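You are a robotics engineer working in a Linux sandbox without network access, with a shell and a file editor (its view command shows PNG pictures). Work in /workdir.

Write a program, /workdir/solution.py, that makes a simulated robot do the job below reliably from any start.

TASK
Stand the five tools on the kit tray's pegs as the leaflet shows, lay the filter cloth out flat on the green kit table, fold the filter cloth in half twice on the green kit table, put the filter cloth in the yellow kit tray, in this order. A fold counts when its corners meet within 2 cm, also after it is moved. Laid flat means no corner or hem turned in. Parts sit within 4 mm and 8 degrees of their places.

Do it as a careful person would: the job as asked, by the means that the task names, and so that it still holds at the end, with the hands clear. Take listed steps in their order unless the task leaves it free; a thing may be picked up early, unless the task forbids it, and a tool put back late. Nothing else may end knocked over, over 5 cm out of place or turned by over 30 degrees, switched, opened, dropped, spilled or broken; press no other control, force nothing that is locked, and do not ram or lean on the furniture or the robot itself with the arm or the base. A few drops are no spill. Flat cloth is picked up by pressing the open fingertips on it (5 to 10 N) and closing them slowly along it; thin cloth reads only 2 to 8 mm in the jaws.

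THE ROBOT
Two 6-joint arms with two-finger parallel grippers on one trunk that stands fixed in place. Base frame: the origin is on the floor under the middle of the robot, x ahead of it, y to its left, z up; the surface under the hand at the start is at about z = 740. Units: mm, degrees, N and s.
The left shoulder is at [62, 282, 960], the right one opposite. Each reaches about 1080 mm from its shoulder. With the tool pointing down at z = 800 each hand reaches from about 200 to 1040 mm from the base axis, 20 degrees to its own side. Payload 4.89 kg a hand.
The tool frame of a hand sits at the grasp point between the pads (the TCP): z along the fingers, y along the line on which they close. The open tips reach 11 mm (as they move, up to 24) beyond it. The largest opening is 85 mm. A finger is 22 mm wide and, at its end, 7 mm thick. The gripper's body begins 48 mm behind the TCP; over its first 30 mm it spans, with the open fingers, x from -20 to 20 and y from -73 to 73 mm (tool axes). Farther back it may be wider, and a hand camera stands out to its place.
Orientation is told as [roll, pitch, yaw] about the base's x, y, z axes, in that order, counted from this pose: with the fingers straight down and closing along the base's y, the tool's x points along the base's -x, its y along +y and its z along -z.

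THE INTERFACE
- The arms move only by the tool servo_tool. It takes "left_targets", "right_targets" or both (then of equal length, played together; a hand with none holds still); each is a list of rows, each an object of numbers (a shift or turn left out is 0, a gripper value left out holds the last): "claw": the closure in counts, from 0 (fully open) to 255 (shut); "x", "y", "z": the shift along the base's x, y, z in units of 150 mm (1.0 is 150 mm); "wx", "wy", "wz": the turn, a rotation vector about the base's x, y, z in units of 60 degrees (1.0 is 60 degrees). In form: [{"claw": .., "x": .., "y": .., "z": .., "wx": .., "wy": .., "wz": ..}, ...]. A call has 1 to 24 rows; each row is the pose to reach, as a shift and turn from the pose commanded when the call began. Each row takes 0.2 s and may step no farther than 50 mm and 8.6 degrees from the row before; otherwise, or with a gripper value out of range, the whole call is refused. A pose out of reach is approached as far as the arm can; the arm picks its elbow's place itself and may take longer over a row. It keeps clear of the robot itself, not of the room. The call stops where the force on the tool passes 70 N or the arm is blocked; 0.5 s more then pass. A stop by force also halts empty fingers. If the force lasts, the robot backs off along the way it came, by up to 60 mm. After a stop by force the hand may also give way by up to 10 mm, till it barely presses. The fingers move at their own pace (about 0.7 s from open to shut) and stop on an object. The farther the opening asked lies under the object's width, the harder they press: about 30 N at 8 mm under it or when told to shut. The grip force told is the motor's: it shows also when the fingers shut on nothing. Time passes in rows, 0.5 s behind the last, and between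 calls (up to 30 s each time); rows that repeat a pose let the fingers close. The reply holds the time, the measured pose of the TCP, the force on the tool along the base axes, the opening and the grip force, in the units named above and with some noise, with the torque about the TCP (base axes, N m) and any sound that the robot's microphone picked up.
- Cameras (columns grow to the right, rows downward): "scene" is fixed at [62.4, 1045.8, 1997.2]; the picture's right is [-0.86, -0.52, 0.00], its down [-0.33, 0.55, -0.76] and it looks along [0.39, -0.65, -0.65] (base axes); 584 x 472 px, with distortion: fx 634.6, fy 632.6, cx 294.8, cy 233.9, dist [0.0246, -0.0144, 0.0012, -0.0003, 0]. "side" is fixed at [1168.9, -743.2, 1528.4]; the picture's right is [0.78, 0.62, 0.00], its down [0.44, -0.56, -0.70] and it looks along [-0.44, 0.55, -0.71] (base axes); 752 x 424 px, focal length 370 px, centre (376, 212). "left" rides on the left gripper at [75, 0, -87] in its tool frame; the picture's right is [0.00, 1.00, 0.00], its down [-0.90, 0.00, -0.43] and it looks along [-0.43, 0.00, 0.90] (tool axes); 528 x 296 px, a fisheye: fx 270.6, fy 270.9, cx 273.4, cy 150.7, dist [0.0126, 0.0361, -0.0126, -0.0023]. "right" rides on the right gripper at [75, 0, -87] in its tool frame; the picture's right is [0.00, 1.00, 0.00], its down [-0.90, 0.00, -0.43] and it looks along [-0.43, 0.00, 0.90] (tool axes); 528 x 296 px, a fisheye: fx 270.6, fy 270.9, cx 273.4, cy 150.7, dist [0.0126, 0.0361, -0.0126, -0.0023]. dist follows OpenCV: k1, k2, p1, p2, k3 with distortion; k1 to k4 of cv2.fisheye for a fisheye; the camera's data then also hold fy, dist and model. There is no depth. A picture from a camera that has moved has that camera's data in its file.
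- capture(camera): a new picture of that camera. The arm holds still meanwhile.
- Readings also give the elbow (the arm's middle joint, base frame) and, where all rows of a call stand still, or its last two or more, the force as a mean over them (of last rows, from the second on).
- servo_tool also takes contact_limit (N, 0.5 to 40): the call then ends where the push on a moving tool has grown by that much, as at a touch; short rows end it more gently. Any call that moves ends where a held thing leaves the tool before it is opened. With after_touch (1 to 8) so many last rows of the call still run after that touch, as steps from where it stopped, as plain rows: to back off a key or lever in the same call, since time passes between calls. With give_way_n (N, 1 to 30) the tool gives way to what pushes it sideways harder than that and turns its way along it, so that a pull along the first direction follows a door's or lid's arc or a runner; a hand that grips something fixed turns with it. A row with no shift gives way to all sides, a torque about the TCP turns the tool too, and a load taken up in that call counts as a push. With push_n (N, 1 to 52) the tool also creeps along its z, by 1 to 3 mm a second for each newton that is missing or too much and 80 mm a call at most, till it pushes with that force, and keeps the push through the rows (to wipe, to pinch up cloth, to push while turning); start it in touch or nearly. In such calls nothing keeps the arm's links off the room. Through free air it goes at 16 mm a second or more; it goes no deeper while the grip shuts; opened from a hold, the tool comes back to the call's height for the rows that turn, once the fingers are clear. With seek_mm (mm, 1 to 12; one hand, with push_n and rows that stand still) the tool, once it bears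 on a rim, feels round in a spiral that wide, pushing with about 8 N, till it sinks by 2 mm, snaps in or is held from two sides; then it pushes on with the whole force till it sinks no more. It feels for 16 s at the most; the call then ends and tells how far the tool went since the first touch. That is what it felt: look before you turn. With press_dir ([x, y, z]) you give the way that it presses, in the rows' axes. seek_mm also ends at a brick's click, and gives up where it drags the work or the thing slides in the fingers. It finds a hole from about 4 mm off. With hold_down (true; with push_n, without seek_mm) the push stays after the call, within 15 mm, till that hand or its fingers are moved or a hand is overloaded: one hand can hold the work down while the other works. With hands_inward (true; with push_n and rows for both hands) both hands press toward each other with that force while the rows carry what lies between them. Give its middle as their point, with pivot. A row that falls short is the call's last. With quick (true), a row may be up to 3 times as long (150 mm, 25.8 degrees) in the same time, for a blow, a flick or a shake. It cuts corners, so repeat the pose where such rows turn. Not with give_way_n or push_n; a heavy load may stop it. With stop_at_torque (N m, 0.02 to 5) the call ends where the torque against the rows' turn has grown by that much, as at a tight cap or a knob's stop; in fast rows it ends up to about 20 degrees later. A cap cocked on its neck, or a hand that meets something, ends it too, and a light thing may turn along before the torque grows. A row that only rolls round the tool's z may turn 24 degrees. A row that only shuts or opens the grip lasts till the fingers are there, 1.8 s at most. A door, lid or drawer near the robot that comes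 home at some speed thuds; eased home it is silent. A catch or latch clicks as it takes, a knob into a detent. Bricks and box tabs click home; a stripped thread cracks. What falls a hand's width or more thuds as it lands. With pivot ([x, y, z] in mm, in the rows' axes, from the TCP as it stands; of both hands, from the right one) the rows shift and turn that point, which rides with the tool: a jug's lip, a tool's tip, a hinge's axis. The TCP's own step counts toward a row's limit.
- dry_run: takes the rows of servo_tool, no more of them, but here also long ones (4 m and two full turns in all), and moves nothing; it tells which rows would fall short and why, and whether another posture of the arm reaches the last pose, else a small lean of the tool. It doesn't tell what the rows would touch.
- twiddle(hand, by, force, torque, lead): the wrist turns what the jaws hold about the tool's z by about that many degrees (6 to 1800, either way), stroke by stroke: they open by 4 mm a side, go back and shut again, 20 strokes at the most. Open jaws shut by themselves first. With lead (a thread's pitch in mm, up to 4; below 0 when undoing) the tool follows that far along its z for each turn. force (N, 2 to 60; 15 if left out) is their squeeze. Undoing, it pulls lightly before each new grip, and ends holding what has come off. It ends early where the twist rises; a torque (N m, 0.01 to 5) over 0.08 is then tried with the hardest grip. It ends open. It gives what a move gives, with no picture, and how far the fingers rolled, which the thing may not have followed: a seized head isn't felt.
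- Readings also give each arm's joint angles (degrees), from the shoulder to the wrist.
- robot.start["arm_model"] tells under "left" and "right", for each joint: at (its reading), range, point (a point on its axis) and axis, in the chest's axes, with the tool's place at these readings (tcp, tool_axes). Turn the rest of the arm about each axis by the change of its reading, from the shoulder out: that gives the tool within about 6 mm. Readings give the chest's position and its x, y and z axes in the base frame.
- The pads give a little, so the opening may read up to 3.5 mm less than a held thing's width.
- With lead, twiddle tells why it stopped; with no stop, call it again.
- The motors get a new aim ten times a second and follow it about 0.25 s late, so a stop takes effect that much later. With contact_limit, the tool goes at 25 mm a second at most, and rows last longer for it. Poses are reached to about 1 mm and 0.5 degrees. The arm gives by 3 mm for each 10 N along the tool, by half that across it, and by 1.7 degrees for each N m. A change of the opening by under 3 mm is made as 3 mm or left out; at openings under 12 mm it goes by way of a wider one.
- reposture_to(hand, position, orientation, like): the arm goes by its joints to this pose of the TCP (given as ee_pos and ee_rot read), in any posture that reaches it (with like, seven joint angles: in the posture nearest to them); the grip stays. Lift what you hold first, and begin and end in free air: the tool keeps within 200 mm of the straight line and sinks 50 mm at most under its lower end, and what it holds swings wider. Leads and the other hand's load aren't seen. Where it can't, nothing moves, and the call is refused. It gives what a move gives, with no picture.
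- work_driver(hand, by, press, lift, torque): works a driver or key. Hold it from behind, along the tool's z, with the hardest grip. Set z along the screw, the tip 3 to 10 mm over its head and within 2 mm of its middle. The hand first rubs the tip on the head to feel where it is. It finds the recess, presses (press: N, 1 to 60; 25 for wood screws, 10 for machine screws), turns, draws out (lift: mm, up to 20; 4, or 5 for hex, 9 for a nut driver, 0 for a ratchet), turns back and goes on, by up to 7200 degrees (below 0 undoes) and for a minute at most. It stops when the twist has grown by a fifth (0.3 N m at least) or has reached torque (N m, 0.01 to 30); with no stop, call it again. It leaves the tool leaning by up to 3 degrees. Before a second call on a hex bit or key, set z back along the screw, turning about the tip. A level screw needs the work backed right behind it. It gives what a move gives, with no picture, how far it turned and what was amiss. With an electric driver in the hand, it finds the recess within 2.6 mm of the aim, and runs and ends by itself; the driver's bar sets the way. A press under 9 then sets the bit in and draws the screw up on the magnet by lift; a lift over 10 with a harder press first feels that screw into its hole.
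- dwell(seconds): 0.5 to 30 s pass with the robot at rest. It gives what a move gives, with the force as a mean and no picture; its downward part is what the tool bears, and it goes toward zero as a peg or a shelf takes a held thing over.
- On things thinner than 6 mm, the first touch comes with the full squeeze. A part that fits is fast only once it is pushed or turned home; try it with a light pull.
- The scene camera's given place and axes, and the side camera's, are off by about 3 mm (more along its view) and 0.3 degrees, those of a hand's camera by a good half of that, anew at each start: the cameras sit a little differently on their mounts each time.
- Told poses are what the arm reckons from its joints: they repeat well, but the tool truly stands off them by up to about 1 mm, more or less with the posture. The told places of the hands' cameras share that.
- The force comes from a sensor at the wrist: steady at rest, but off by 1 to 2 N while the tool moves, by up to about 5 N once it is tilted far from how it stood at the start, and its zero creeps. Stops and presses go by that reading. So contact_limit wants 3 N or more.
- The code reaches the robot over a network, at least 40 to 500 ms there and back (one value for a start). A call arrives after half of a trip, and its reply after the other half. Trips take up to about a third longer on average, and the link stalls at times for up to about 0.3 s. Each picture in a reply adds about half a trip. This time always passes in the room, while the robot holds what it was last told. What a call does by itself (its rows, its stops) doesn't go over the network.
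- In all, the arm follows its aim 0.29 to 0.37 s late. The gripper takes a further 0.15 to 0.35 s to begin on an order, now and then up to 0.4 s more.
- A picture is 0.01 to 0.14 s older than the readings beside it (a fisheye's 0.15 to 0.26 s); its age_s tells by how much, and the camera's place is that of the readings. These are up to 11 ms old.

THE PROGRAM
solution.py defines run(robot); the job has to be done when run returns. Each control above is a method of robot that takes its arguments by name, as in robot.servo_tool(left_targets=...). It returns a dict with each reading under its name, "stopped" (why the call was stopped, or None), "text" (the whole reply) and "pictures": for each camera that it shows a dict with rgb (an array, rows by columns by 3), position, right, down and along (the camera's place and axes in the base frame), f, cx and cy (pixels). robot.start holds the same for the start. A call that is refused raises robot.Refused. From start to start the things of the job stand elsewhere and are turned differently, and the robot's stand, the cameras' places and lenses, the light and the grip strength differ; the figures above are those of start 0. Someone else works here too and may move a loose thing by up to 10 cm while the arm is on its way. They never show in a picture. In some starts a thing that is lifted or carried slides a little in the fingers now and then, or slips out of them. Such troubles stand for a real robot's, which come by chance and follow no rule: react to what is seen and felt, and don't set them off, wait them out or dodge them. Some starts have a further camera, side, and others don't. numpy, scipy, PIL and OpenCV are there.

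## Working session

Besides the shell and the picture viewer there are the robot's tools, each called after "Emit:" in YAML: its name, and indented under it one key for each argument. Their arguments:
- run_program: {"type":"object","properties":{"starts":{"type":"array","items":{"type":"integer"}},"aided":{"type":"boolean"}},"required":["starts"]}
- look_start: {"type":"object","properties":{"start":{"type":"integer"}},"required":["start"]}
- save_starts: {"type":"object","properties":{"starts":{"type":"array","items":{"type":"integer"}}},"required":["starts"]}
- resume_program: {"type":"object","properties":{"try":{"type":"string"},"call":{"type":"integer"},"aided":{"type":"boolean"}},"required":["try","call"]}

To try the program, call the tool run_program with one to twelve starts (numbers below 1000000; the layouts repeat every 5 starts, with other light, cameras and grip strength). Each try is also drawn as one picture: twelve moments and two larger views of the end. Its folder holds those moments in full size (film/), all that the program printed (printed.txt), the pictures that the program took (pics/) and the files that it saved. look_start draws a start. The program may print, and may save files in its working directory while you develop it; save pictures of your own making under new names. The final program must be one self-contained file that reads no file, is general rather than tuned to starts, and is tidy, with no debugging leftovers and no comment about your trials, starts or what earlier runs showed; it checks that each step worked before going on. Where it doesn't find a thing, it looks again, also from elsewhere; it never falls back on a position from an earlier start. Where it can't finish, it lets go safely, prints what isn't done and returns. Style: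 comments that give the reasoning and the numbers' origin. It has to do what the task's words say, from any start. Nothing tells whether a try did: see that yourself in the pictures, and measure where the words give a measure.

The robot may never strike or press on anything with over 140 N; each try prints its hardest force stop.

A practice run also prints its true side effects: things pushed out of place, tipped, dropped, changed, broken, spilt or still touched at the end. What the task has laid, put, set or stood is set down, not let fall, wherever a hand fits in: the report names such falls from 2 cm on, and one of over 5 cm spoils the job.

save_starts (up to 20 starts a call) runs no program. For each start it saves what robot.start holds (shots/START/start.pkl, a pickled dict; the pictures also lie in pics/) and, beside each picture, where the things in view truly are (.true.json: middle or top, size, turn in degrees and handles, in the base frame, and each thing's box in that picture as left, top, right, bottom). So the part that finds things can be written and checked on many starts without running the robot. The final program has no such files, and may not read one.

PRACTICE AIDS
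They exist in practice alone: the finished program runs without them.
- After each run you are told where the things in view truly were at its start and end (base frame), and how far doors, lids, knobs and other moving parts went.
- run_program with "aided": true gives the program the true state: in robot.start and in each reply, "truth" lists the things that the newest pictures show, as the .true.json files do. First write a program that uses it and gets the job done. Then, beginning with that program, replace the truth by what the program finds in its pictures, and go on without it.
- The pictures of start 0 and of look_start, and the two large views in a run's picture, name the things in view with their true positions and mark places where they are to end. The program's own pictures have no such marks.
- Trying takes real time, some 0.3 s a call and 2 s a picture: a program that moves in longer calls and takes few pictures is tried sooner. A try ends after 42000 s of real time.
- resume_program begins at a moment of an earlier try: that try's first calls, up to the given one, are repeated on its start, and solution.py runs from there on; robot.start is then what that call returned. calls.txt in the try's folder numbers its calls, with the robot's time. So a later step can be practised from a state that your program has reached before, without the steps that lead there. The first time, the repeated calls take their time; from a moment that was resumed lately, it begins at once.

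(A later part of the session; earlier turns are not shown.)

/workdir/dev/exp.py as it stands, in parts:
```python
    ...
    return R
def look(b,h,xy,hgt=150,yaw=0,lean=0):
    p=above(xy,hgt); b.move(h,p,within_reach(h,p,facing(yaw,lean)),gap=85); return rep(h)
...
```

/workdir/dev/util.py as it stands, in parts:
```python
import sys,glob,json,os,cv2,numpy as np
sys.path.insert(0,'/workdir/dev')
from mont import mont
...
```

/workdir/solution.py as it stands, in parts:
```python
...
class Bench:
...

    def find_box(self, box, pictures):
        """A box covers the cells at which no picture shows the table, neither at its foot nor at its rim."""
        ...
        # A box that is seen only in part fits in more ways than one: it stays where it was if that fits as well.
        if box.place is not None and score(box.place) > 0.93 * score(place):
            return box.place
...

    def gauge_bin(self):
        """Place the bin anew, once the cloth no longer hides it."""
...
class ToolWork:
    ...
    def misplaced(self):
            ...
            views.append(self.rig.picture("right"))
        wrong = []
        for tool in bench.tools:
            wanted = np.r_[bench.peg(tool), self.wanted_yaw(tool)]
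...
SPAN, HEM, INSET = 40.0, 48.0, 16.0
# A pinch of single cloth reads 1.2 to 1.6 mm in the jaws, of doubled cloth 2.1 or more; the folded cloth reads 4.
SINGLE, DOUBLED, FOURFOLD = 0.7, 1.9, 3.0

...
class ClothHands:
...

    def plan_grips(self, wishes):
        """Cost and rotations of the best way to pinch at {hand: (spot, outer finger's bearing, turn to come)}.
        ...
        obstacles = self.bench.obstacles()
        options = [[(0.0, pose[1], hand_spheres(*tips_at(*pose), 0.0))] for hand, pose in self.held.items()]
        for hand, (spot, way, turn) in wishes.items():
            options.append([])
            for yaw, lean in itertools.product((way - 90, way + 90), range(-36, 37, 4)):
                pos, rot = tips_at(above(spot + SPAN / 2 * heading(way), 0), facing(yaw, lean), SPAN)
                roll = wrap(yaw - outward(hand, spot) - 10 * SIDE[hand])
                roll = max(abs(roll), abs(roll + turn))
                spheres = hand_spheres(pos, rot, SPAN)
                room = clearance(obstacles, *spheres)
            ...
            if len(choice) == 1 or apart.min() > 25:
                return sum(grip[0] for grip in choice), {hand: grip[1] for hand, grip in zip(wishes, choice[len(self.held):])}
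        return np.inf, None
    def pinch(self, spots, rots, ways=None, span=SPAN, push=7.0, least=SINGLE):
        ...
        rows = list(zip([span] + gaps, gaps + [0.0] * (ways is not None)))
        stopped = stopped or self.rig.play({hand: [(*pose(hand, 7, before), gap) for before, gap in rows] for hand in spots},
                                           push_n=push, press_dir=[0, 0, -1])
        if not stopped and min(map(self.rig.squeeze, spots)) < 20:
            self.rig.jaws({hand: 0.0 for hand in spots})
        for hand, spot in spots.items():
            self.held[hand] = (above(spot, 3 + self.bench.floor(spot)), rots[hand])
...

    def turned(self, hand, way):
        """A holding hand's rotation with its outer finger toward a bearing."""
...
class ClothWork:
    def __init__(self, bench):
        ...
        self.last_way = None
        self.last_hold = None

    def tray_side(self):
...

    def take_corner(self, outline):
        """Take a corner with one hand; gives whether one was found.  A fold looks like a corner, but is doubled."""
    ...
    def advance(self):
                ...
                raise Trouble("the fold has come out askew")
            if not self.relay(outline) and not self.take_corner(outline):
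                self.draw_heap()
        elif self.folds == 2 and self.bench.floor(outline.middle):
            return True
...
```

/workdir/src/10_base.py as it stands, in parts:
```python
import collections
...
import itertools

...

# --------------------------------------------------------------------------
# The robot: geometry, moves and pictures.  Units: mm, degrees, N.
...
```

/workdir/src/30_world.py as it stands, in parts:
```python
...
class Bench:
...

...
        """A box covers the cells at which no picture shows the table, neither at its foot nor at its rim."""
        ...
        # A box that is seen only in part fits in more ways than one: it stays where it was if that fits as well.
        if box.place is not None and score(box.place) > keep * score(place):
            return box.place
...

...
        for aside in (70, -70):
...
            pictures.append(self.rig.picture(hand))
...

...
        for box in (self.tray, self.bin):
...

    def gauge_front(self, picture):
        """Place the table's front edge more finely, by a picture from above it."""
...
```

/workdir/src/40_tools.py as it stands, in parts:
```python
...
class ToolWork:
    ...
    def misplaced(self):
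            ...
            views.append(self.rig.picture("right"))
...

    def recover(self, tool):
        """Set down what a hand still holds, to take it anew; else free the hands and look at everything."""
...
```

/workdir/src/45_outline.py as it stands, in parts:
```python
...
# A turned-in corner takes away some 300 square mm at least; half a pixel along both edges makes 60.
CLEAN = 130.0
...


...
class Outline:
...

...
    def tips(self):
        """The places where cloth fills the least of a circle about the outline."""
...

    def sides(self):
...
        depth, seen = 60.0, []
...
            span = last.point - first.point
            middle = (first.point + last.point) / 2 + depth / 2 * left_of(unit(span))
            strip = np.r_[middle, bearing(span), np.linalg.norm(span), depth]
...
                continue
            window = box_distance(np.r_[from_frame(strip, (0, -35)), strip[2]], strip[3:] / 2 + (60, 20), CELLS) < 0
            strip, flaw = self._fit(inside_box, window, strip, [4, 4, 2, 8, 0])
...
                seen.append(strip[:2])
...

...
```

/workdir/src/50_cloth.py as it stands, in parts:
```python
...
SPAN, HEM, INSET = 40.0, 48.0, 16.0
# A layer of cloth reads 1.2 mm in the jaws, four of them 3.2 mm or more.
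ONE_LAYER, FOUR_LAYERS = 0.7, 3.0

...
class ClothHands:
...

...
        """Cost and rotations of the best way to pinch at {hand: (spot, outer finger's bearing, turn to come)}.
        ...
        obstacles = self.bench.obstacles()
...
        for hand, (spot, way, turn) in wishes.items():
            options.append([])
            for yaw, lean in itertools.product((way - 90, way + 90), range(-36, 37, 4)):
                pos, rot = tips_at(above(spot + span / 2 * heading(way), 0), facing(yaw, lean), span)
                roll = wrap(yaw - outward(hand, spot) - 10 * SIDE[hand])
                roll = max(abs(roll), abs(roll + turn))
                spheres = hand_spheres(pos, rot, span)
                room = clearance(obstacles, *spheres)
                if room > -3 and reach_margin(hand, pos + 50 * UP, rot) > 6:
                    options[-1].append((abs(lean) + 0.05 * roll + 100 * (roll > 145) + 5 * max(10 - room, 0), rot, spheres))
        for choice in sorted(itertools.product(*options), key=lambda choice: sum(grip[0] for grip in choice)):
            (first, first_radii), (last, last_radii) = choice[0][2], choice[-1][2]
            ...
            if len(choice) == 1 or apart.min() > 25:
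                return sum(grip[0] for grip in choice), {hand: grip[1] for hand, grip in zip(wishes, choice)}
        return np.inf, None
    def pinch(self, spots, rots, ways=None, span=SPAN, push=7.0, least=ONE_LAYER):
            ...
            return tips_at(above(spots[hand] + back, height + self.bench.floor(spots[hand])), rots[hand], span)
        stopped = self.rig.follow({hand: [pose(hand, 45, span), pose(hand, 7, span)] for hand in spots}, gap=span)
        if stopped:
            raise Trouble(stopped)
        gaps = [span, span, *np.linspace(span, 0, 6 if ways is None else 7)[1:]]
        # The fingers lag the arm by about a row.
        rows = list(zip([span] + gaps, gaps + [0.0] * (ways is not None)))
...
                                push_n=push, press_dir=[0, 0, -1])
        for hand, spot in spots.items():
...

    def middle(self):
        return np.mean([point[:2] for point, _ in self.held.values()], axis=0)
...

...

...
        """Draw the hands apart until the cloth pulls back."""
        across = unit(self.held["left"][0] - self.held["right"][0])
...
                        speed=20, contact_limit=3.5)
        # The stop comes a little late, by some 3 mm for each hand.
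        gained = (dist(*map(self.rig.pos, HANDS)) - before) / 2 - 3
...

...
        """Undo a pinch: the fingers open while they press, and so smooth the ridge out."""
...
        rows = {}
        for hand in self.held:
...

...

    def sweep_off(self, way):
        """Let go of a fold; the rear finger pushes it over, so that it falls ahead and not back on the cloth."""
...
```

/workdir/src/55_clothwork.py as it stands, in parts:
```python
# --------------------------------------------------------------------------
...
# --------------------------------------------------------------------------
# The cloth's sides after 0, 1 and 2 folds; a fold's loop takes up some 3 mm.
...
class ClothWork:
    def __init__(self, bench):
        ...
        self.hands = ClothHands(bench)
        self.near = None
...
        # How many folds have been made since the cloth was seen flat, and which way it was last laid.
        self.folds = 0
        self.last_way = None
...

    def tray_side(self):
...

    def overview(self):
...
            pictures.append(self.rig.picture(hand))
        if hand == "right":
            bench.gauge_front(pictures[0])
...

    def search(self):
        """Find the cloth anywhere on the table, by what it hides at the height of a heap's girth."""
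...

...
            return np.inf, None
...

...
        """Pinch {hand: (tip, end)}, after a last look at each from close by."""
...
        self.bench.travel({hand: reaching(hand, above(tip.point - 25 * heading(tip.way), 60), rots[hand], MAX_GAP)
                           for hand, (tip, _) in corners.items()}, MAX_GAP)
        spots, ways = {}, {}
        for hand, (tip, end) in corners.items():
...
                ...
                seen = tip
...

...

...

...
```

View /workdir/tmp/a.png

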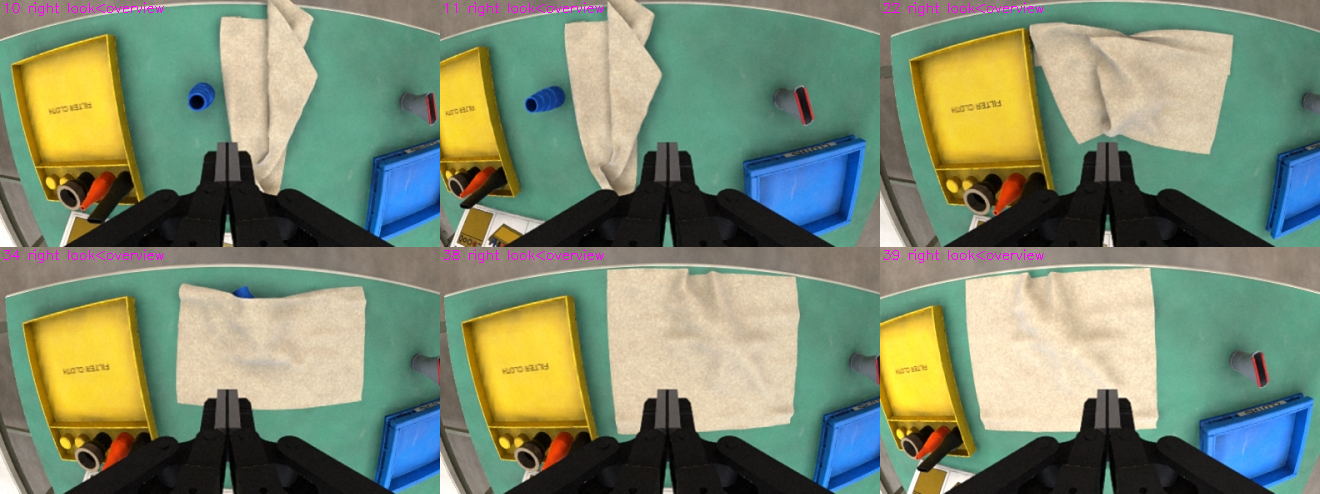

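```bash
cd /workdir
python3 - <<'E'
import sys; sys.path.insert(0,'/workdir/dev')
from ed import edit
edit('30_world.py',
(("    def gauge_bin(","    def gauge_front("),'''    def gauge_box(self, box):
        """Place the tray or the bin anew, by two views from above it."""
        hand, pictures = "left" if box.place[1] > 0 else "right", []
        for aside in (70, -70):
            pos = above((min(box.place[0], 800.0), box.place[1] + aside), 260)
            self.travel({hand: (pos, within_reach(hand, pos, facing(0)))}, 0.0)
            pictures.append(self.rig.picture(hand))
        found = self.find_box(box, pictures, keep=0.985)
        box.place = box.place if found is None else found

    def follow_boxes(self, pictures):
        """Find the tray or the bin again if the table shows where it stood."""
        for box in (self.tray, self.bin):
            if box.place is not None:
                cells = level(GRID[box_distance(box.place, box.half, GRID) < -8][None], 0)
                if np.any([picture.sample(picture.classes, cells) == GREEN for picture in pictures], axis=0).sum() > 25:
                    self.gauge_box(box)

'''),
("    def find_box(self, box, pictures):","    def find_box(self, box, pictures, keep=0.93):"),
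("score(box.place) > 0.93 * score(place)","score(box.place) > keep * score(place)"))
edit('45_outline.py',
(("    def sides(",None),'''    def sides(self):
        """The long straight stretches: their first and last corner and their flaw; the cloth lies to their left."""
        depth, seen = 60.0, []
        for first, last in itertools.permutations(self.tips, 2):
            span = last.point - first.point
            middle = (first.point + last.point) / 2 + depth / 2 * left_of(unit(span))
            strip = np.r_[middle, bearing(span), np.linalg.norm(span), depth]
            if strip[3] < NARROWEST or self.mask[inside_box(strip, CELLS) > 0].mean() < 0.75:
                continue
            window = box_distance(np.r_[from_frame(strip, (0, -35)), strip[2]], strip[3:] / 2 + (60, 20), CELLS) < 0
            strip, flaw = self._fit(inside_box, window, strip, [4, 4, 2, 8, 0])
            if flaw < 2200 and NARROWEST < strip[3] < LONG + 12 and all(dist(strip[:2], other) > 40 for other in seen):
                seen.append(strip[:2])
                yield *self._corners_of(strip, [(-1, -1), (1, -1)]), flaw

    def notches(self):
        """Where nearly open cloth falls short of its full size: the points of that, the ways out and the depths."""
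        place, _, corners = self.rectangle()
        border = [tip.point for tip in corners if tip.flaw > CLEAN]
        border += [from_frame(place, np.multiply(point, (LONG, SHORT)) / 2)
                   for along in (-0.8, 0.0, 0.8) for end in (-1, 1) for point in ((along, end), (end, along))]
        for point in border:
            apart = np.linalg.norm(self.cells - point, axis=1)
            if apart.min() > (5 if any(point is tip.point for tip in corners) else 8):
                yield point, bearing(point - self.cells[apart < apart.min() + 10].mean(axis=0)), apart.min()
'''),
("    def tips(self):","    @functools.cached_property\n    def tips(self):"),
("CLEAN = 130.0\n","CLEAN = 130.0\n# The two hands need this much room to work side by side.\nNARROWEST = 190.0\n"))
edit('10_base.py',("import itertools","import functools\nimport itertools"))
edit('50_cloth.py',
(("# A pinch of single cloth","\n\n\n"),'''# A layer of cloth reads 1.2 mm in the jaws, four of them 3.2 mm or more.
ONE_LAYER, FOUR_LAYERS = 0.7, 3.0'''),
('''        if not stopped and min(map(self.rig.squeeze, spots)) < 20:
            self.rig.jaws({hand: 0.0 for hand in spots})
''',''),
('''gap=span)
        gaps = [span''','''gap=span)
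        if stopped:
            raise Trouble(stopped)
        gaps = [span'''),
('''        stopped = stopped or self.rig.play({hand: [(*pose(hand, 7, before), gap) for before, gap in rows] for hand in spots},
                                           push_n''','''        stopped = self.rig.play({hand: [(*pose(hand, 7, before), gap) for before, gap in rows] for hand in spots},
                                push_n'''),
(("    def turned(","    def middle("),''),
(("    def stretch(","        # The stop comes"),'''    def width(self):
        return dist(self.held["left"][0], self.held["right"][0])

    def stretch(self, most):
        """Draw the hands apart until the cloth pulls back."""
        across = unit(self.held["left"][0] - self.held["right"][0])
        before, step = dist(*map(self.rig.pos, HANDS)), (most - self.width()) / 2 * across
        self.rig.follow({hand: [(self.rig.aim[hand][0] + SIDE[hand] * step, self.rig.aim[hand][1])] for hand in HANDS},
                        speed=20, contact_limit=3.5)
'''),
(("    def unpinch(","        rows = {}"),'''    def unpinch(self, span=SPAN + 4):
        """Undo a pinch: the fingers open while they press, and so smooth the ridge out."""
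        gaps = [None, None, *np.linspace(0, span, 1 + int(span / 7))[1:], span]
'''),
('''    def sweep_off(''','''    def wipe(self, hand, spot, way, rot, length):
        """One finger holds the cloth down while the other strokes outward and turns back what lies in its way."""
        self.bench.travel_alone(hand, *tips_at(above(spot, 6), rot), gap=0.0)
        self.held[hand], self.outer[hand] = (above(spot, 3), rot), np.sign(tool_axes(rot)[:2, 1] @ heading(way))
        self.unpinch(length)

    def sweep_off('''),
("    def plan_grips(self, wishes):","    def plan_grips(self, wishes, span=SPAN):"),
("        options = [[(0.0, pose[1], hand_spheres(*tips_at(*pose), 0.0))] for hand, pose in self.held.items()]\n","        options = []\n"),
("tips_at(above(spot + SPAN / 2 * heading(way), 0), facing(yaw, lean), SPAN)","tips_at(above(spot + span / 2 * heading(way), 0), facing(yaw, lean), span)"),
("hand_spheres(pos, rot, SPAN)","hand_spheres(pos, rot, span)"),
("zip(wishes, choice[len(self.held):])","zip(wishes, choice)"),
)
edit('55_clothwork.py',
(("# The cloth's steps.","# ----------"),'''# The cloth's steps.  Hung from two points, the cloth sheds every fold that the fingers don't hold,
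# and the table's edge combs it out.  So each laying shows better places to take it for the next.
'''),
("        self.last_hold = None\n","        # The share of the cloth that lay open at each look, and the spots wiped since it was last laid.\n        self.shares = []\n        self.wiped = []\n"),
(("    def look(","    def search("),'''    def overview(self):
        """The outline by two views, from as close as the cloth's size allows; shut fingers hide the least."""
        bench, pictures = self.bench, []
        ahead, aside, height = ((100, 95, 280), (-16, 65, 200), (28, 45, 150))[self.folds]
        x = np.clip(self.near[0] + ahead, bench.front + 100, bench.front + 175)
        hand = "left" if self.near[1] > 20 else "right"
        for side in (-1, 1):
            pos = above((x, self.near[1] + side * aside), height)
            bench.travel_alone(hand, pos, within_reach(hand, pos, facing(0, -10)), gap=0.0)
            pictures.append(self.rig.picture(hand))
        if hand == "right":
            bench.gauge_front(pictures[0])
        bench.follow_boxes(pictures)
        outline = Outline(bench, pictures, self.near, bench.floor(self.near) + 1 + 3 * self.folds)
        off, self.near = abs(outline.middle[1] - self.near[1]), outline.middle
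        return outline if off < 100 else self.overview()

'''),
(("    def plan_corners(","    def take_heap("),'''    def plan_corners(self, corners, turn=0.0):
        wishes = {hand: (*corner_grip(*corner), turn) for hand, corner in corners.items()}
        # Both fingers have to stand on the table.
        if any(min(spot[0], (spot + SPAN * heading(way))[0]) < self.bench.front + 6 for spot, way, _ in wishes.values()):
            return np.inf, None
        return self.hands.plan_grips(wishes)

    def take_corners(self, corners, turn=0.0):
        """Pinch {hand: (tip, end)}, after a last look at each from close by."""
        _, rots = self.plan_corners(corners, turn)
        self.bench.travel({hand: reaching(hand, above(tip.point - 25 * heading(tip.way), 60), rots[hand], MAX_GAP)
                           for hand, (tip, _) in corners.items()}, MAX_GAP)
        spots, ways = {}, {}
        for hand, (tip, end) in corners.items():
            outline = Outline(self.bench, [self.rig.picture(hand)], tip.point)
            seen = outline.corner(tip.point, tip.way)
            print(hand, "corner", tip.point, int(tip.way), int(tip.flaw), "->", seen.point, int(seen.way), int(seen.flaw))  # DBG
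            if np.linalg.norm(outline.cells - tip.point, axis=1).min() > 45:
                raise Trouble("the cloth is no longer where it was")
            if seen.flaw > 1.5 * CLEAN or dist(seen.point, tip.point) > 10:
                seen = tip
            spots[hand], ways[hand] = corner_grip(tip._replace(point=seen.point), end)
        self.hands.pinch(spots, rots, ways)

'''),
(("    def take_corner(self","    # ---- folding"),'''    # ---- opening it ----

    def lay_in_line(self):
        """The one holding hand lays the cloth out along the table's front, toward its own side."""
        hand, = self.hands.held
        end = np.array([self.bench.front + 125, 330.0 if hand == "left" else self.tray_side() + 60])
        self.bench.park(OTHER[hand])
        self.hands.touch_down(90 * SIDE[hand], end, 400.0, rots={hand: facing(0)}, low=14.0, flatter=1.2)
        self.hands.release(hand)
        self.near, self.last_way = end - (0, 140 * SIDE[hand]), None

    def lay_open(self, way, side):
        """Hang the cloth between the hands, and lay it out away from the robot (0) or toward it (180).

        `side` is the length of the side that they hold, or None if it is no whole side.
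        """
        bench, hands = self.bench, self.hands
        turn = yawed(90 - bearing(hands.held["left"][0] - hands.held["right"][0]))
        rots = {hand: turn * rot for hand, (_, rot) in hands.held.items()}
        height = LONG + SHORT - (side or SHORT) - HEM + 22
        aloft = np.array([bench.front + 100, self.place_for(side or LONG)[0][1]])
        hands.lead(hands.station(hands.middle(), 0.7 * height), hands.station(aloft, height, 90, rots))
        if side is None or hands.width() < side - 2 * INSET - 7:
            hands.stretch(max(LONG, hands.width() + 10))
        side = side or (LONG if hands.width() > SHORT else SHORT)
        (x, y), _ = self.place_for(side)
        y = max(y, self.tray_side() + 18 + hands.width() / 2)
        self.near, self.last_way, self.wiped = np.array([x, y]), way, []
        depth = LONG + SHORT - side
        hanging, end = depth - HEM, x + (depth / 2 - HEM) * heading(way)[0]
        if way:
            hands.touch_down(way, np.array([end, y]), hanging, low=5.0)
            return hands.unpinch()

        def station(at, height):
            return hands.station(np.array([at, y]), height)

        def free(at):
            point, rot = station(at + SPAN / 2, 0)["left"]
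            return clearance(bench.obstacles(), *hand_spheres(*tips_at(point, rot, SPAN), SPAN)) > 0
        # Upright, the hands reach only so far; the rest of the way they slide the cloth.
        end = next((at for at in np.arange(bench.front + 100, end, 10.0) if not free(at + 10)), end)
        reached = min(end, 860.0)
        hands.lead(station(bench.front - 35, hanging), station(bench.front - 40, 80), station(reached - 60, 45), station(reached, 5))
        spots = {hand: point[:2] + (10, -30 * SIDE[hand]) for hand, (point, _) in hands.held.items()}
        hands.unpinch()
        if end > reached + 3:
            hands.slide(spots, np.array([end - reached, 0.0]), {hand: facing(0) for hand in HANDS})
            hands.rise(HANDS)

    def relay(self, outline):
        """Lay the cloth anew by the best two places to hold it; gives whether there are any.

        Costs are in square mm of flaw.  A straight stretch as long as a side is most likely a free edge,
        least so where the hands last held the cloth; any other one is a fold, but better than two mere tips.
        """
        holds = []
        for first, last, flaw in outline.sides():
            length = dist(first.point, last.point)
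            side = next((side for side in (LONG, SHORT) if -24 < length - side < 12), None)
            cost = 1500 - 2 * length if side is None else 8 * np.clip(12 - self.place_for(side)[1], 0, 40)
            holds.append((cost + 0.3 * flaw, (first, -1), (last, 1), side))
        for first, last in itertools.permutations(outline.tips, 2):
            length = dist(corner_grip(first, 0)[0], corner_grip(last, 0)[0])
            if length > NARROWEST and left_of(last.point - first.point) @ (outline.middle - first.point) > -25:
                holds.append((1900 - 2 * length, (first, 0), (last, 0), None))
        plans = []
        for (cost, first, last, side), way in itertools.product(holds, (0, 180)):
            out = bearing(last[0].point - first[0].point) - 90
            if self.last_way is not None:
                cost += 1.5 * (180 - abs(wrap(out - self.last_way)))
            if abs(wrap(way - out)) < 105:
                corners = dict(zip(HANDS if way else HANDS[::-1], (first, last)))
                plans.append((cost + first[0].flaw + last[0].flaw + 0.5 * way, corners, wrap(way - out), way, side))
        plans.sort(key=lambda plan: plan[0])
        print("plans", *[(int(p[0]), *[p[1][h][0].point.astype(int).tolist() for h in HANDS], p[1]["left"][1], *p[3:]) for p in plans[:4]])  # DBG
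        for _, corners, turn, way, side in plans:
            if self.plan_corners(corners, turn)[0] < 150:
                self.take_corners(corners, turn)
                self.lay_open(way, side)
                return True
        return False

    def smooth(self, outline):
        """Wipe out corners and hems that are turned in by too little to fall open; gives whether there were any."""
        count = len(self.wiped)
        for point, way, depth in outline.notches():
            if depth > 34 or len(self.wiped) > min(count + 1, 5) or any(dist(point, other) < 50 for other in self.wiped):
                continue
            length = min(2 * depth + 30, 80.0)
            spot = point - (length + 4) * heading(way)
            cost, rots = min((self.hands.plan_grips({hand: (spot, way, 0.0)}, length) for hand in HANDS), key=lambda plan: plan[0])
            print("wipe", point, int(way), int(depth), cost)  # DBG
            if rots:
                self.wiped.append(point)
                (hand, rot), = rots.items()
                self.hands.wipe(hand, spot, way, rot, length)
        return len(self.wiped) > count

    def open_further(self, outline):
        share = len(outline.cells) * CELL ** 2 / (LONG * SHORT)
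        if share > 0.87 and self.smooth(outline):
            return
        self.shares.append(share)
        # Folds that four layings have not undone are shaken up by a fresh start.
        stuck = len(self.shares) > 4 and max(self.shares[-4:]) < min(max(self.shares[:-4]) + 0.02, 0.87)
        if stuck or not self.relay(outline):
            self.shares = []
            self.take_heap()

'''),
(("        if self.hands.held:\n            self.draw_corner()","        outline = self.overview()"),'''        if self.in_bin and not self.hands.held:
            self.take_heap()
        if self.hands.held:
            self.lay_in_line()
        if self.in_bin and self.bench.bin.place is not None:
            self.bench.gauge_box(self.bench.bin)
        self.in_bin = False
'''),
('''            if not self.relay(outline) and not self.take_corner(outline):
                self.draw_heap()
''','''            self.open_further(outline)
'''),
("        self.near = None\n","        self.near = None\n        self.in_bin = True\n"),
)
edit('40_tools.py',(("        wrong = []\n","    def recover("),'''        wanted = np.array([np.r_[bench.peg(tool), self.wanted_yaw(tool)] for tool in bench.tools])
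        places = np.array([tool.fit(views, guess, step=4.0, floor=TRAY_FLOOR) for tool, guess in zip(bench.tools, wanted)])
        # What all tools are off by in common is the tray's shift, or the camera's.
        offs = places - wanted - np.median(places - wanted, axis=0)
        print("offs", offs.round(1).tolist(), [round(t.match(views, t.solid(p, TRAY_FLOOR)), 2) for t, p in zip(bench.tools, places)])  # DBG
        return [tool for tool, place, off in zip(bench.tools, places, offs)
                if tool.match(views, tool.solid(place, TRAY_FLOOR)) < 0.35 or np.hypot(*off[:2]) > 6 or abs(off[2]) > 9]

'''))
E
sed -i 's/SINGLE/ONE_LAYER/g; s/FOURFOLD/FOUR_LAYERS/g' src/*.py
cat > dev/mock.py <<'E'
# kinematic mock: cloth is a flat polygon drawn on a green table; catches typos and reach problems
from util import *
import util
G=Rig.__init__.__globals__
class Mock:
    class Refused(Exception): pass
    def __init__(s,poly):
        s.poly=np.array(poly,float); s.p={h:(PARKED[h][0].copy(),facing(0)) for h in HANDS}; s.g={h:85. for h in HANDS}; s.start=s.state(); s.t=0; s.bench=None; s.v=False
    def state(s):
        d={'stopped':None}
        for h in HANDS: d.update({h+'_ee_pos':s.p[h][0],h+'_ee_rot':s.p[h][1].as_euler('xyz',degrees=True),h+'_finger_gap':max(s.g[h],3.5),h+'_contact_force':[0,0,0],h+'_grasp_force':0})
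        return d
    def servo_tool(s,**k):
        import sys
        f=sys._getframe(1); n=[]
        while f:
            if f.f_code.co_name not in('play','follow','move','shift'): n.append(f.f_code.co_name)
            f=f.f_back
        P={}
        for h in HANDS:
            o,r=s.p[h]; P[h]=[]
            for row in k.get(h+'_targets',[]):
                q=(o+150*np.array([row[a] for a in 'xyz']),Rotation.from_rotvec([60*row['w'+a] for a in 'xyz'],degrees=True)*r)
                assert dist(q[0],s.p[h][0])<50.01 and np.degrees((q[1]*s.p[h][1].inv()).magnitude())<8.61,n
                s.p[h]=q; s.g[h]=85.2*(1-row['claw']/255) if 'claw' in row else s.g[h]; P[h].append((*q,s.g[h]))
            if P[h]:
                m=min(reach_margin(h,*q[:2]) for q in P[h]); c=min(clearance(s.bench.obstacles(),*hand_spheres(*q)) for q in P[h])
                if m<0 or c<3 or s.v: print('  ',n[:2],h,'margin %.0f clear %.0f'%(m,c),s.p[h][0]-[0,0,740],s.p[h][1].as_euler('xyz',degrees=True))
        N=max(map(len,P.values())); s.t+=0.2*N+1
        for i in range(N):
            (a,ra),(b,rb)=[hand_spheres(*(P[h][i] if P[h] else (*s.p[h],s.g[h]))) for h in HANDS]
            d=(np.linalg.norm(a[:,None]-b,axis=-1)-ra[:,None]-rb).min()
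            if d<20: print('   HANDS CLOSE',n[:2],d); break
        return s.state()
    def capture(s,camera):
        pos,rot=s.p[camera]; A=tool_axes(rot); ax=CAMERA_AXES@A.T
        d=dict(rgb=np.zeros((296,528,3),np.uint8),position=pos+A@CAMERA_IN_TOOL,right=ax[0],down=ax[1],along=ax[2],f=270.,cx=273,cy=150,dist=[0,0,0,0],model='fisheye')
        p=Picture(d,0); xy=p.on_level(np.stack(np.meshgrid(np.arange(528),np.arange(296)),-1),0); im=d['rgb']; im[:]=(130,120,110); im[xy[...,0]>603]=TABLE_RGB
        m=cv2.fillPoly(np.zeros((2000,2000),np.uint8),[np.round(s.poly+[0,1000]).astype(np.int32)],1); ij=np.clip(np.round(xy+[0,1000]),0,1999).astype(int)
        for b,c in((s.bench.tray,(240,200,40)),(s.bench.bin,(20,90,200))): im[box_distance(b.place,b.half,xy)<0]=c
        im[m[ij[...,1],ij[...,0]]>0]=(210,195,170)
        return {'pictures':{camera:d}}
def world(poly,bin=(963,254,10),tray=(805,-425,0)):
    r=Mock(poly); b=r.bench=Bench(Rig(r)); b.tray.place=np.array(tray,float); b.bin.place=np.array(bin,float); b.front=599.
    b.top=(GRID[...,0]>603)&(GRID[...,1]>-736)&(GRID[...,1]<536)
    for t in b.tools: t.place=np.r_[b.peg(t),ToolWork(b).wanted_yaw(t)]
    c=ClothWork(b); c.near=np.mean(poly,axis=0); c.in_bin=False; return r,c
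def rect(x,y,a,b,yaw=0): return from_frame((x,y,yaw),np.array([(1,1),(-1,1),(-1,-1),(1,-1)])*[a/2,b/2])
if __name__=='__main__':
  for bin in ((963,254,10),(932,172,1)):
    for name,poly,folds in (('dogear',[(788+175,-150+146-30),(788+175-30,-150+146),*rect(788,-150,349,291)[1:]],0),('half',rect(740,100,160,340,10),0),('tri',[(620,0),(640,380),(800,150)],0),
        ('flat',rect(788,-150,349,291),0),('flat2',rect(759,-105,291,349),0),('once',rect(764,-150,172,292),1),('once2',rect(760,-110,292,172),1),('twice',rect(692,-120,143,172),2)):
        r,c=world(poly,bin); c.folds=folds; print('==',name)
        for i in range(1+(name=='dogear')): c.advance()
        print('t',int(r.t))
    r,c=world(rect(930,250,120,200),bin); c.in_bin=True; print('== heap'); c.take_heap(); c.lay_in_line(); c.bench.gauge_box(c.bench.bin); print(c.bench.bin.place)
E
python3 dev/mock.py 2>&1 | grep -v corner | cut -c1-170
```

```text
== dogear
folds 0 excess [-2.  2.] fill 0.932 flaws [62, 54, 869, 34] [ 789. -150.  180.]
wipe [963.  -3.] 33 22 17.880444978888917
folds 0 excess [-2.  2.] fill 0.931 flaws [969, 38, 74, 38] [ 789. -150.    0.]
plans (180, [961, -296], [612, -294], 1, 0, 350.0) (270, [612, -294], [961, -296], -1, 180, 350.0) (291, [615, -5], [614, -295], -1, 180, 292.0) (722, [614, -5], [953, -4
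t 40
== half
folds 0 excess [ -10.  -132.8] fill 1.001 flaws [58, 59, 61, 57] [739.9 100.1 100. ]
plans (200, [789, 281], [848, -53], 1, 0, 350.0) (285, [631, 254], [690, -80], -1, 180, 350.0) (1493, [789, 281], [847, -54], 0, 0, None) (1557, [789, 281], [690, -80], 0
   ['unpinch', 'lay_open'] right margin 93 clear -4 [ 879.  -269.    28.7] [ 0.   0.  90.1]
   ['rise', 'unpinch'] right margin 87 clear 2 [ 879.  -269.    83.7] [ 0.   0.  90.1]
t 27
== tri
folds 0 excess [ -39.5 -178.2] fill 0.925 flaws [764, 600, 5173, 6138] [686.6 181.   87.1]
plans (1982, [801, 149], [640, 17], 1, 0, None) (2136, [658, 352], [801, 149], 1, 0, None) (2304, [645, 357], [628, 17], 0, 180, None) (2730, [638, 344], [621, 24], -1, 1
   ['unpinch', 'lay_open'] right margin 93 clear -4 [ 879.  -269.    28.7] [ 0.   0.  90.1]
   ['rise', 'unpinch'] right margin 87 clear 2 [ 879.  -269.    83.7] [ 0.   0.  90.1]
t 30
== flat
folds 0 excess [-2.  2.] fill 0.936 flaws [62, 94, 94, 34] [ 789. -150.    0.]
plans (192, [961, -297], [615, -297], 1, 0, 350.0) (262, [614, -3], [961, -4], 1, 0, 350.0) (282, [615, -297], [961, -297], -1, 180, 350.0) (352, [961, -4], [614, -3], -1
t 25
== flat2
folds 0 excess [ 0. -2.] fill 0.997 flaws [82, 42, 70, 66] [ 760. -104.   90.]
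t 20
== once
folds 1 excess [-4. -2.] fill 1.000 flaws [82, 46, 26, 54] [ 764. -151.   90.]
t 20
== once2
folds 1 excess [-44.  -2.] fill 0.951 flaws [42, 14, 14, 42] [ 739. -110.  180.]
Traceback (most recent call last):
  File "/workdir/dev/mock.py", line 54, in <module>
    for i in range(1+(name=='dogear')): c.advance()
                                        ~~~~~~~~~^^
  File "lib", line 1836, in advance
Trouble: the fold has come out askew
```

```bash
cd /workdir && python3 - <<'E'
import sys; sys.path.insert(0,'/workdir/dev')
from ed import edit
edit('55_clothwork.py',
('''        """The outline by two views, from as close as the cloth's size allows; shut fingers hide the least."""''',
'''        """The outline from as close as the cloth's size allows, by two views in which the fingers hide different parts."""'''),
("((100, 95, 280), (-16, 65, 200), (28, 45, 150))","((100, 95, 280), (-10, 70, 215), (20, 50, 150))"),
("bench.front + 100, bench.front + 175)","bench.front + 100, bench.front + 145)"),
("within_reach(hand, pos, facing(0, -10)), gap=0.0)","within_reach(hand, pos, facing(30 * side, -14)), gap=0.0)"),
(("        def free(at):","        hands.lead(station(bench.front - 35"),'''        def free(hand, limit):
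            """How far the hand gets before the bin or a tool is in its way."""
            return next((at for at in np.arange(bench.front + 100, limit, 10.0) if clearance(
                bench.obstacles(), *hand_spheres(*tips_at(*station(at + SPAN / 2 + 10, 0)[hand], SPAN), SPAN)) < 2), limit)
        # Upright, the hands reach only so far; the rest of the way they slide the cloth.
        end = free("left", end)
        reached = free("right", min(end, 860.0))
'''),
("{hand: facing(0) for hand in HANDS})\n            hands.rise","{hand: facing(-90) for hand in HANDS})\n            hands.rise"))
edit('50_cloth.py',('''                if room > -3 and reach_margin(hand, pos + 50 * UP, rot) > 6:
                    options[-1].append((abs(lean) + 0.05 * roll + 100 * (roll > 145) + 5 * max(10 - room, 0), rot, spheres))
''','''                # In the end the camera had better stand out to the left, away from the tools.
                cost = abs(lean) + 0.05 * roll + 200 * (roll > 150) + 5 * max(10 - room, 0) + 15 * (wrap(yaw + turn) > 0)
                if room > -3 and reach_margin(hand, pos + 50 * UP, rot) > 6:
                    options[-1].append((cost, rot, spheres))
'''))
edit('55_clothwork.py',("turn)[0] < 150:","turn)[0] < 200:"))
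E
python3 dev/mock.py 2>&1 | grep -v corner | cut -c1-170
```

```text
== dogear
folds 0 excess [-0.  2.] fill 0.989 flaws [957, 54, 46, 54] [ 788. -150.    0.]
wipe [963.  -3.] 44 21 21.297578881397058
folds 0 excess [0. 2.] fill 0.989 flaws [1038, 66, 42, 66] [ 788. -150.    0.]
plans (191, [960, -297], [612, -296], 1, 0, 350.0) (273, [613, -3], [613, -297], -1, 180, 292.0) (281, [612, -296], [960, -297], -1, 180, 350.0) (896, [963, -13], [960, -
t 43
== half
folds 0 excess [ -10.3 -132.3] fill 1.000 flaws [61, 67, 68, 76] [739.9 100.   99.9]
plans (229, [789, 281], [848, -54], 1, 0, 350.0) (298, [631, 254], [690, -80], -1, 180, 350.0) (1523, [788, 281], [847, -54], 0, 0, None) (1569, [631, 253], [847, -54], 0
   ['unpinch', 'lay_open'] right margin 93 clear 3 [ 879.  -269.    28.7] [  0.   0. -90.]
t 28
== tri
folds 0 excess [ -41.4 -180.8] fill 0.954 flaws [784, 657, 4773, 5856] [685.3 182.2  87.2]
plans (1918, [801, 150], [637, 14], 1, 0, None) (2150, [655, 357], [801, 149], 1, 0, None) (2325, [644, 357], [628, 15], 0, 180, None) (2732, [638, 347], [621, 24], -1, 1
   ['unpinch', 'lay_open'] right margin 101 clear 3 [ 871.  -268.9   28.7] [ 0.   0.  90.3]
t 43
== flat
folds 0 excess [-2.  2.] fill 0.997 flaws [50, 66, 82, 66] [ 787. -150.  180.]
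t 22
== flat2
folds 0 excess [ 0. -2.] fill 1.000 flaws [82, 62, 86, 86] [ 758. -106.   90.]
t 21
== once
folds 1 excess [-2. -2.] fill 1.003 flaws [86, 54, 30, 50] [ 764. -150.   90.]
t 21
== once2
folds 1 excess [-2. -2.] fill 0.997 flaws [26, 42, 42, 26] [ 760. -110.  180.]
t 21
== twice
folds 2 excess [-4. -3.] fill 0.994 flaws [6, 6, 53, 50] [ 691. -119.   90.]
   HANDS CLOSE ['stow', 'advance'] 12.770715268499025
   HANDS CLOSE ['jaws', 'stow'] 19.210989157396924
t 37
== heap
[986.9 263.  -79.9]
== dogear
folds 0 excess [-0.  2.] fill 0.989 flaws [957, 54, 46, 54] [ 788. -150.    0.]
wipe [963.  -3.] 44 21 41.85933856397132
folds 0 excess [0. 2.] fill 0.989 flaws [1038, 66, 42, 66] [ 788. -150.    0.]
plans (273, [613, -3], [613, -297], -1, 180, 292.0) (357, [960, -297], [612, -296], 1, 0, 350.0) (447, [612, -296], [960, -297], -1, 180, 350.0) (896, [963, -13], [960, -
t 43
== half
folds 0 excess [ -10.3 -132.3] fill 1.000 flaws [61, 67, 68, 76] [739.9 100.   99.9]
plans (394, [789, 281], [848, -54], 1, 0, 350.0) (464, [631, 254], [690, -80], -1, 180, 350.0) (1523, [788, 281], [847, -54], 0, 0, None) (1569, [631, 253], [847, -54], 0
t 28
== tri
folds 0 excess [ -41.4 -180.8] fill 0.954 flaws [784, 657, 4773, 5856] [685.3 182.2  87.2]
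plans (1918, [801, 150], [637, 14], 1, 0, None) (2150, [655, 357], [801, 149], 1, 0, None) (2325, [644, 357], [628, 15], 0, 180, None) (2732, [638, 347], [621, 24], -1, 1
t 32
== flat
folds 0 excess [-2.  2.] fill 0.997 flaws [50, 66, 82, 66] [ 787. -150.  180.]
t 22
== flat2
folds 0 excess [0. 0.] fill 0.993 flaws [82, 62, 82, 86] [ 759. -106.   90.]
   ['sweep_off', 'fold_once'] right margin 10 clear 2 [885.5   2.7  82.5] [ 1.8 -3.6 -0.1]
t 21
== once
folds 1 excess [-2. -2.] fill 1.003 flaws [86, 54, 30, 50] [ 764. -150.   90.]
t 21
== once2
folds 1 excess [-2. -2.] fill 0.997 flaws [26, 42, 42, 26] [ 760. -110.  180.]
t 21
== twice
folds 2 excess [-4. -3.] fill 0.994 flaws [6, 6, 53, 50] [ 691. -119.   90.]
   HANDS CLOSE ['stow', 'advance'] 12.770715268499025
   HANDS CLOSE ['jaws', 'stow'] 19.210989157396924
t 37
== heap
[957.6 172.7 -88.4]
```

```bash
cd /workdir && python3 - <<'E'
import sys; sys.path.insert(0,'/workdir/dev')
from ed import edit
edit('55_clothwork.py',('''        place, sides, _ = outline.rectangle()
        y, askew''','''        bench.gauge_box(bench.tray)
        place, sides, _ = outline.rectangle()
        y, askew'''))
E
cat > dev/whole.sh <<'F'
#!/bin/bash
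/workdir/dev/mk.sh <<E
LIMIT=${1:-3600}; REPEAT=${2:-4}
_run=run
def run(robot):
    _run(spy(robot))
E
F
chmod +x dev/whole.sh; dev/whole.sh 3600
```

```text
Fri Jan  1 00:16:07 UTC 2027
```

Emit:
run_program:
  starts: [6]
  aided: true

```text
start 6: the program ran to its end; ended at 510 s after 237 calls; force stops 0; side effects: none; picture: runs/029_start6/film.png
truly, at the start (base frame, mm): crevice tool middle [787.0, 369.0, 807.0], turned -104.0 degrees; blower cone middle [739.0, 152.0, 792.0], turned -63.0 degrees; dusting brush middle [762.0, 249.0, 778.0], turned -91.0 degrees; stepped adaptor middle [670.0, 136.0, 781.0], turned -77.0 degrees; upholstery tool middle [758.0, 64.0, 777.0], turned -94.0 degrees; filter cloth middle [931.0, 262.0, 774.0], its own corners [[874.0, 213.0, 749.0], [950.0, 145.0, 749.0], [971.0, 297.0, 805.0], [887.0, 375.0, 766.0]], 22% lying open; green kit table top [965.0, -100.0, 740.0], turned -90.0 degrees; yellow kit tray top [762.0, -425.0, 744.0], turned -90.0 degrees; cloth bin middle [950.0, 227.0, 762.0], turned -86.0 degrees
truly, at the end (base frame, mm): crevice tool middle [918.0, -324.0, 811.0], turned -89.0 degrees; blower cone middle [918.0, -368.0, 796.0], turned -58.0 degrees; dusting brush middle [918.0, -422.0, 782.0], turned -29.0 degrees; stepped adaptor middle [919.0, -477.0, 785.0], turned -15.0 degrees; upholstery tool middle [919.0, -522.0, 781.0], turned -86.0 degrees; filter cloth middle [761.0, -432.0, 749.0], its own corners [[675.0, -360.0, 746.0], [682.0, -366.0, 745.0], [684.0, -352.0, 746.0], [693.0, -348.0, 753.0]], 27% lying open; green kit table top [965.0, -100.0, 740.0], turned -90.0 degrees; yellow kit tray top [763.0, -425.0, 744.0], turned -90.0 degrees; kit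 tray middle [805.0, -425.0, 755.0], turned -90.0 degrees
```

```bash
cd /workdir && python3 dev/ev.py 29 | cut -c1-130 | sed -n '1,/offs/p' | grep -v "@"; dev/cl.sh 29 | sed -n '/offs/,$p' | grep -v -E "lead<|unpinch<| corner " | tail -70
```

```text
# crevice tool seat [ 0.5 -0.8] 0.9478205379933242
# crevice tool peg [-0.4 -0.9]
# tap (0, 0) 4.2000000000000455
# blower cone seat [0.5 0. ] 0.904918467272151
# blower cone peg [-1.  -0.6]
# tap (0, 0) 3.6000000000000227
# dusting brush seat [ 2.2 -2. ] 0.9601919665775597
# dusting brush peg [-0.6 -0.7]
# tap (0, 0) 4.0
# stepped adaptor seat [ 0.5 -3. ] 0.982158123364915
# stepped adaptor peg [-0.  -1.8]
# tap (0, 0) 22.200000000000045
# tap (1.6, 0) 22.0
# tap (-1.6, 0) 21.200000000000045
# tap (0.8, 1.4) 21.100000000000023
# tap (-0.8, -1.4) 20.0
# proud 0.807557629782309
# upholstery tool seat [-0.2 -1.8] 0.6220660964481246
# upholstery tool peg [ 1.2 -1.3]
# tap (0, 0) 3.7000000000000455
# offs [[0.0, 0.4, -3.0], [-0.1, 1.4, 0.0], [0.1, 0.0, 0.0], [0.0, -0.8, 0.0], [0.2, -1.8, 6.6]] [np.float64(0.85), np.float64(0.8
154 t319/1392 wipe<smooth L [652.0,-275.1,31.6] [0,-12,-90] g0.0/16 R [599.5,-519.8,250.7] [0,0,0] g0.0/12
# wipe [594.4 -15.5] 159 13 4.151802930881615
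157 t326/1437 wipe<smooth L [651.2,-37.3,29.2] [0,0,-111] g0.0/14
160 t335/1487 overview<advance L [579.1,461.2,249.5] [0,0,0] g0.0/16 R [745.0,-235.6,280.2] [0,14,-30] g0.0/12
161 PIC 36 right overview<advance [[602,-16,-84],[583,-300,-25],[915,-240,1],[859,49,1]] 0.86 6.0
162 t337/1496 overview<advance L [580.4,459.3,250.7] [0,0,0] g0.0/16 R [744.1,-45.9,279.7] [0,14,30] g0.0/12
163 PIC 37 right overview<advance [[602,-16,-84],[583,-300,-25],[915,-240,1],[859,49,1]] 0.86 6.0
# folds 0 excess [-41.2   0.9] fill 0.915 flaws [67, 2688, 36, 93] [ 733.4 -121.7    9.9]
# plans (539, [861, 48], [911, -240], 1, 0, 292.0) (926, [583, 1], [861, 48], 1, 0, 292.0) (1016, [861, 48], [583, 1], -1, 180, 292.0) (1317, [911, -240], [597, -293], 1,
167 t347/1535 pinch<take_corners L [833.1,27.0,28.2] [0,0,-80] g40.5/0 R [884.2,-228.6,29.5] [0,0,-80] g40.0/0
168 t350/1566 pinch<take_corners L [814.2,23.8,25.4] [0,0,-80] g2.4/17 R [865.1,-231.8,26.1] [0,0,-80] g2.8/13
173 t370/1756 slide<lay_open L [864.7,-10.2,36.1] [13,-6,-91] g0.0/15 R [869.7,-214.6,33.8] [0,0,-90] g0.0/16
174 t373/1778 slide<lay_open L [921.7,-10.6,26.4] [13,-6,-91] g0.0/14 R [927.2,-214.9,25.8] [0,0,-90] g0.0/16
177 t380/1808 overview<advance R [745.9,-208.8,280.0] [0,14,-30] g0.0/16
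178 PIC 40 right overview<advance [[590,39,0],[587,-257,-5],[943,-263,1],[945,32,1]] 1.0 6.0
179 t383/1818 overview<advance R [746.2,-19.0,279.8] [0,12,30] g0.0/16
180 PIC 41 right overview<advance [[590,39,0],[587,-257,-5],[943,-263,1],[945,32,1]] 1.0 6.0
# folds 0 excess [-12.3   1.8] fill 0.990 flaws [119, 93, 102, 104] [ 772.2 -112.6  178.8]
# wipe [599.7   7.8] -179 8 3.210346633566777
181 t388/1843 wipe<smooth L [650.2,8.9,30.4] [0,0,-89] g0.0/15 R [599.7,-519.8,249.8] [0,0,0] g0.0/16
# wipe [ 947.1 -116.3] 3 9 4.8155926256666515
184 t397/1893 wipe<smooth L [580.3,459.5,250.6] [0,0,0] g0.0/15 R [894.5,-119.0,29.7] [0,0,-86] g0.0/16
187 t403/1929 overview<advance R [744.5,-207.8,280.3] [0,14,-30] g0.0/16
188 PIC 42 right overview<advance [[600,35,1],[610,-260,1],[965,-251,1],[952,46,1]] 1.0 7.0
189 t406/1939 overview<advance R [745.0,-17.4,280.0] [0,12,30] g0.0/15
190 PIC 43 right overview<advance [[600,35,1],[610,-260,1],[965,-251,1],[952,46,1]] 1.0 7.0
# folds 0 excess [4.4 1.8] fill 0.992 flaws [122, 117, 43, 127] [ 780.6 -107.6    1.5]
191 t411/1957 fold_once<advance L [775.5,21.1,67.6] [0,0,-89] g40.0/0 R [781.3,-237.0,67.8] [0,0,-89] g40.0/0
192 t412/1961 pinch<fold_once L [775.6,20.9,30.0] [0,0,-88] g40.0/0 R [781.5,-236.6,30.0] [0,0,-88] g40.0/0
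193 t421/2058 pinch<fold_once L [776.1,20.4,25.7] [0,0,-89] g5.2/3 R [781.8,-236.6,26.0] [0,0,-88] g6.0/3
196 t429/2155 jaws<sweep_off L [829.1,23.1,34.0] [0,0,-89] g22.4/0 R [834.7,-234.4,34.1] [0,0,-88] g22.4/0
197 t431/2166 sweep_off<fold_once L [871.2,24.8,82.2] [0,0,-89] g22.4/0 R [877.2,-233.5,81.6] [0,0,-88] g22.4/0
199 t436/2184 overview<advance R [743.6,-177.9,215.5] [0,14,-30] g0.0/16
200 PIC 44 right overview<advance [[666,41,2],[673,-257,1],[678,-260,1],[671,38,1]] 0.51 15.0
201 t439/2193 overview<advance R [745.6,-37.3,214.7] [0,14,30] g0.0/16
202 PIC 45 right overview<advance [[666,41,2],[673,-257,1],[678,-260,1],[671,38,1]] 0.51 15.0
# folds 1 excess [4.7 8. ] fill 1.000 flaws [51, 96, 77, 108] [ 756.4 -106.3   91.2]
203 t441/2203 fold_again<advance R [756.6,-103.5,57.5] [0,0,1] g79.9/0
204 t442/2206 pinch<fold_again R [756.8,-103.5,20.3] [0,0,1] g80.4/0
205 t447/2264 pinch<fold_again R [757.5,-103.1,27.0] [0,0,1] g7.6/19
208 t455/2360 jaws<sweep_off R [660.1,-120.3,34.0] [0,0,-90] g22.4/0
209 t456/2374 sweep_off<fold_again R [618.1,-120.6,82.1] [0,0,-90] g22.4/0
210 t459/2381 overview<advance R [714.7,-171.0,150.6] [0,14,-30] g0.0/15
211 PIC 46 right overview<advance [[747,-32,1],[750,-39,1],[761,-43,3],[762,-58,7]] 0.27 23.0
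212 t461/2391 overview<advance R [715.1,-70.9,149.7] [0,14,30] g0.0/15
213 PIC 47 right overview<advance [[747,-32,1],[750,-39,1],[761,-43,3],[762,-58,7]] 0.27 23.0
# folds 2 excess [ 6.7 10. ] fill 0.963 flaws [29, 134, 316, 309] [ 678.1 -119.9   87.1]
214 t464/2401 gauge_box<stow R [800.8,-354.8,261.2] [0,0,0] g0.0/15
215 PIC 48 right gauge_box<stow [[747,-32,1],[750,-39,1],[761,-43,3],[762,-58,7]] 0.27 23.0
216 t466/2409 gauge_box<stow R [799.5,-492.9,259.4] [0,0,0] g0.0/15
217 PIC 49 right gauge_box<stow [[747,-32,1],[750,-39,1],[761,-43,3],[762,-58,7]] 0.27 23.0
218 t469/2419 stow<advance R [520.7,-118.3,128.8] [0,0,-90] g66.4/0
219 t472/2424 stow<advance R [531.4,-120.5,25.0] [72,0,-90] g66.4/0
220 t476/2440 slide<stow L [677.3,-119.1,26.5] [0,0,-3] g69.6/0
221 t479/2458 slide<stow L [646.3,-119.6,19.4] [0,0,0] g70.4/1
222 t480/2467 stow<advance R [574.5,-121.2,10.7] [72,0,-90] g66.4/0
223 t482/2488 jaws<stow R [574.3,-121.1,11.2] [72,0,-90] g3.6/20
227 t496/2680 jaws<sweep_off R [761.7,-472.7,39.7] [0,0,0] g22.4/0
228 t498/2693 sweep_off<stow R [761.6,-514.4,87.7] [0,0,0] g22.4/0
229 t500/2697 overview<advance L [580.3,459.7,250.0] [0,0,0] g0.0/16 R [745.9,-472.6,150.5] [0,14,-30] g0.0/15
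230 PIC 50 right overview<advance [[675,-360,6],[682,-366,5],[684,-352,6],[693,-348,13]] 0.27 26.0
231 t502/2705 overview<advance R [746.1,-373.0,149.9] [0,14,30] g0.0/14
232 PIC 51 right overview<advance [[675,-360,6],[682,-366,5],[684,-352,6],[693,-348,13]] 0.27 26.0
# folds 2 excess [ 8.  11.5] fill 1.004 flaws [53, 80, 121, 340] [ 761.  -432.7  177.7]
233 t505/2715 misplaced R [879.7,-482.7,200.3] [0,0,0] g85.3/0
234 PIC 52 right misplaced [[675,-360,6],[682,-366,5],[684,-352,6],[693,-348,13]] 0.27 26.0
235 t507/2721 misplaced R [880.3,-362.8,199.9] [0,0,0] g85.3/0
236 PIC 53 right misplaced [[675,-360,6],[682,-366,5],[684,-352,6],[693,-348,13]] 0.27 26.0
# offs [[-0.6, 1.4, -3.0], [-0.1, 1.8, 0.0], [0.0, 0.0, 0.0], [0.5, -1.0, 0.0], [0.4, -0.8, 5.6]] [np.float64(0.82), np.float64(0.91), np.float64(0.92), np.float64(0.77),
237 t510/2733 stand_clear R [600.3,-519.4,250.0] [0,0,0] g85.3/0
```

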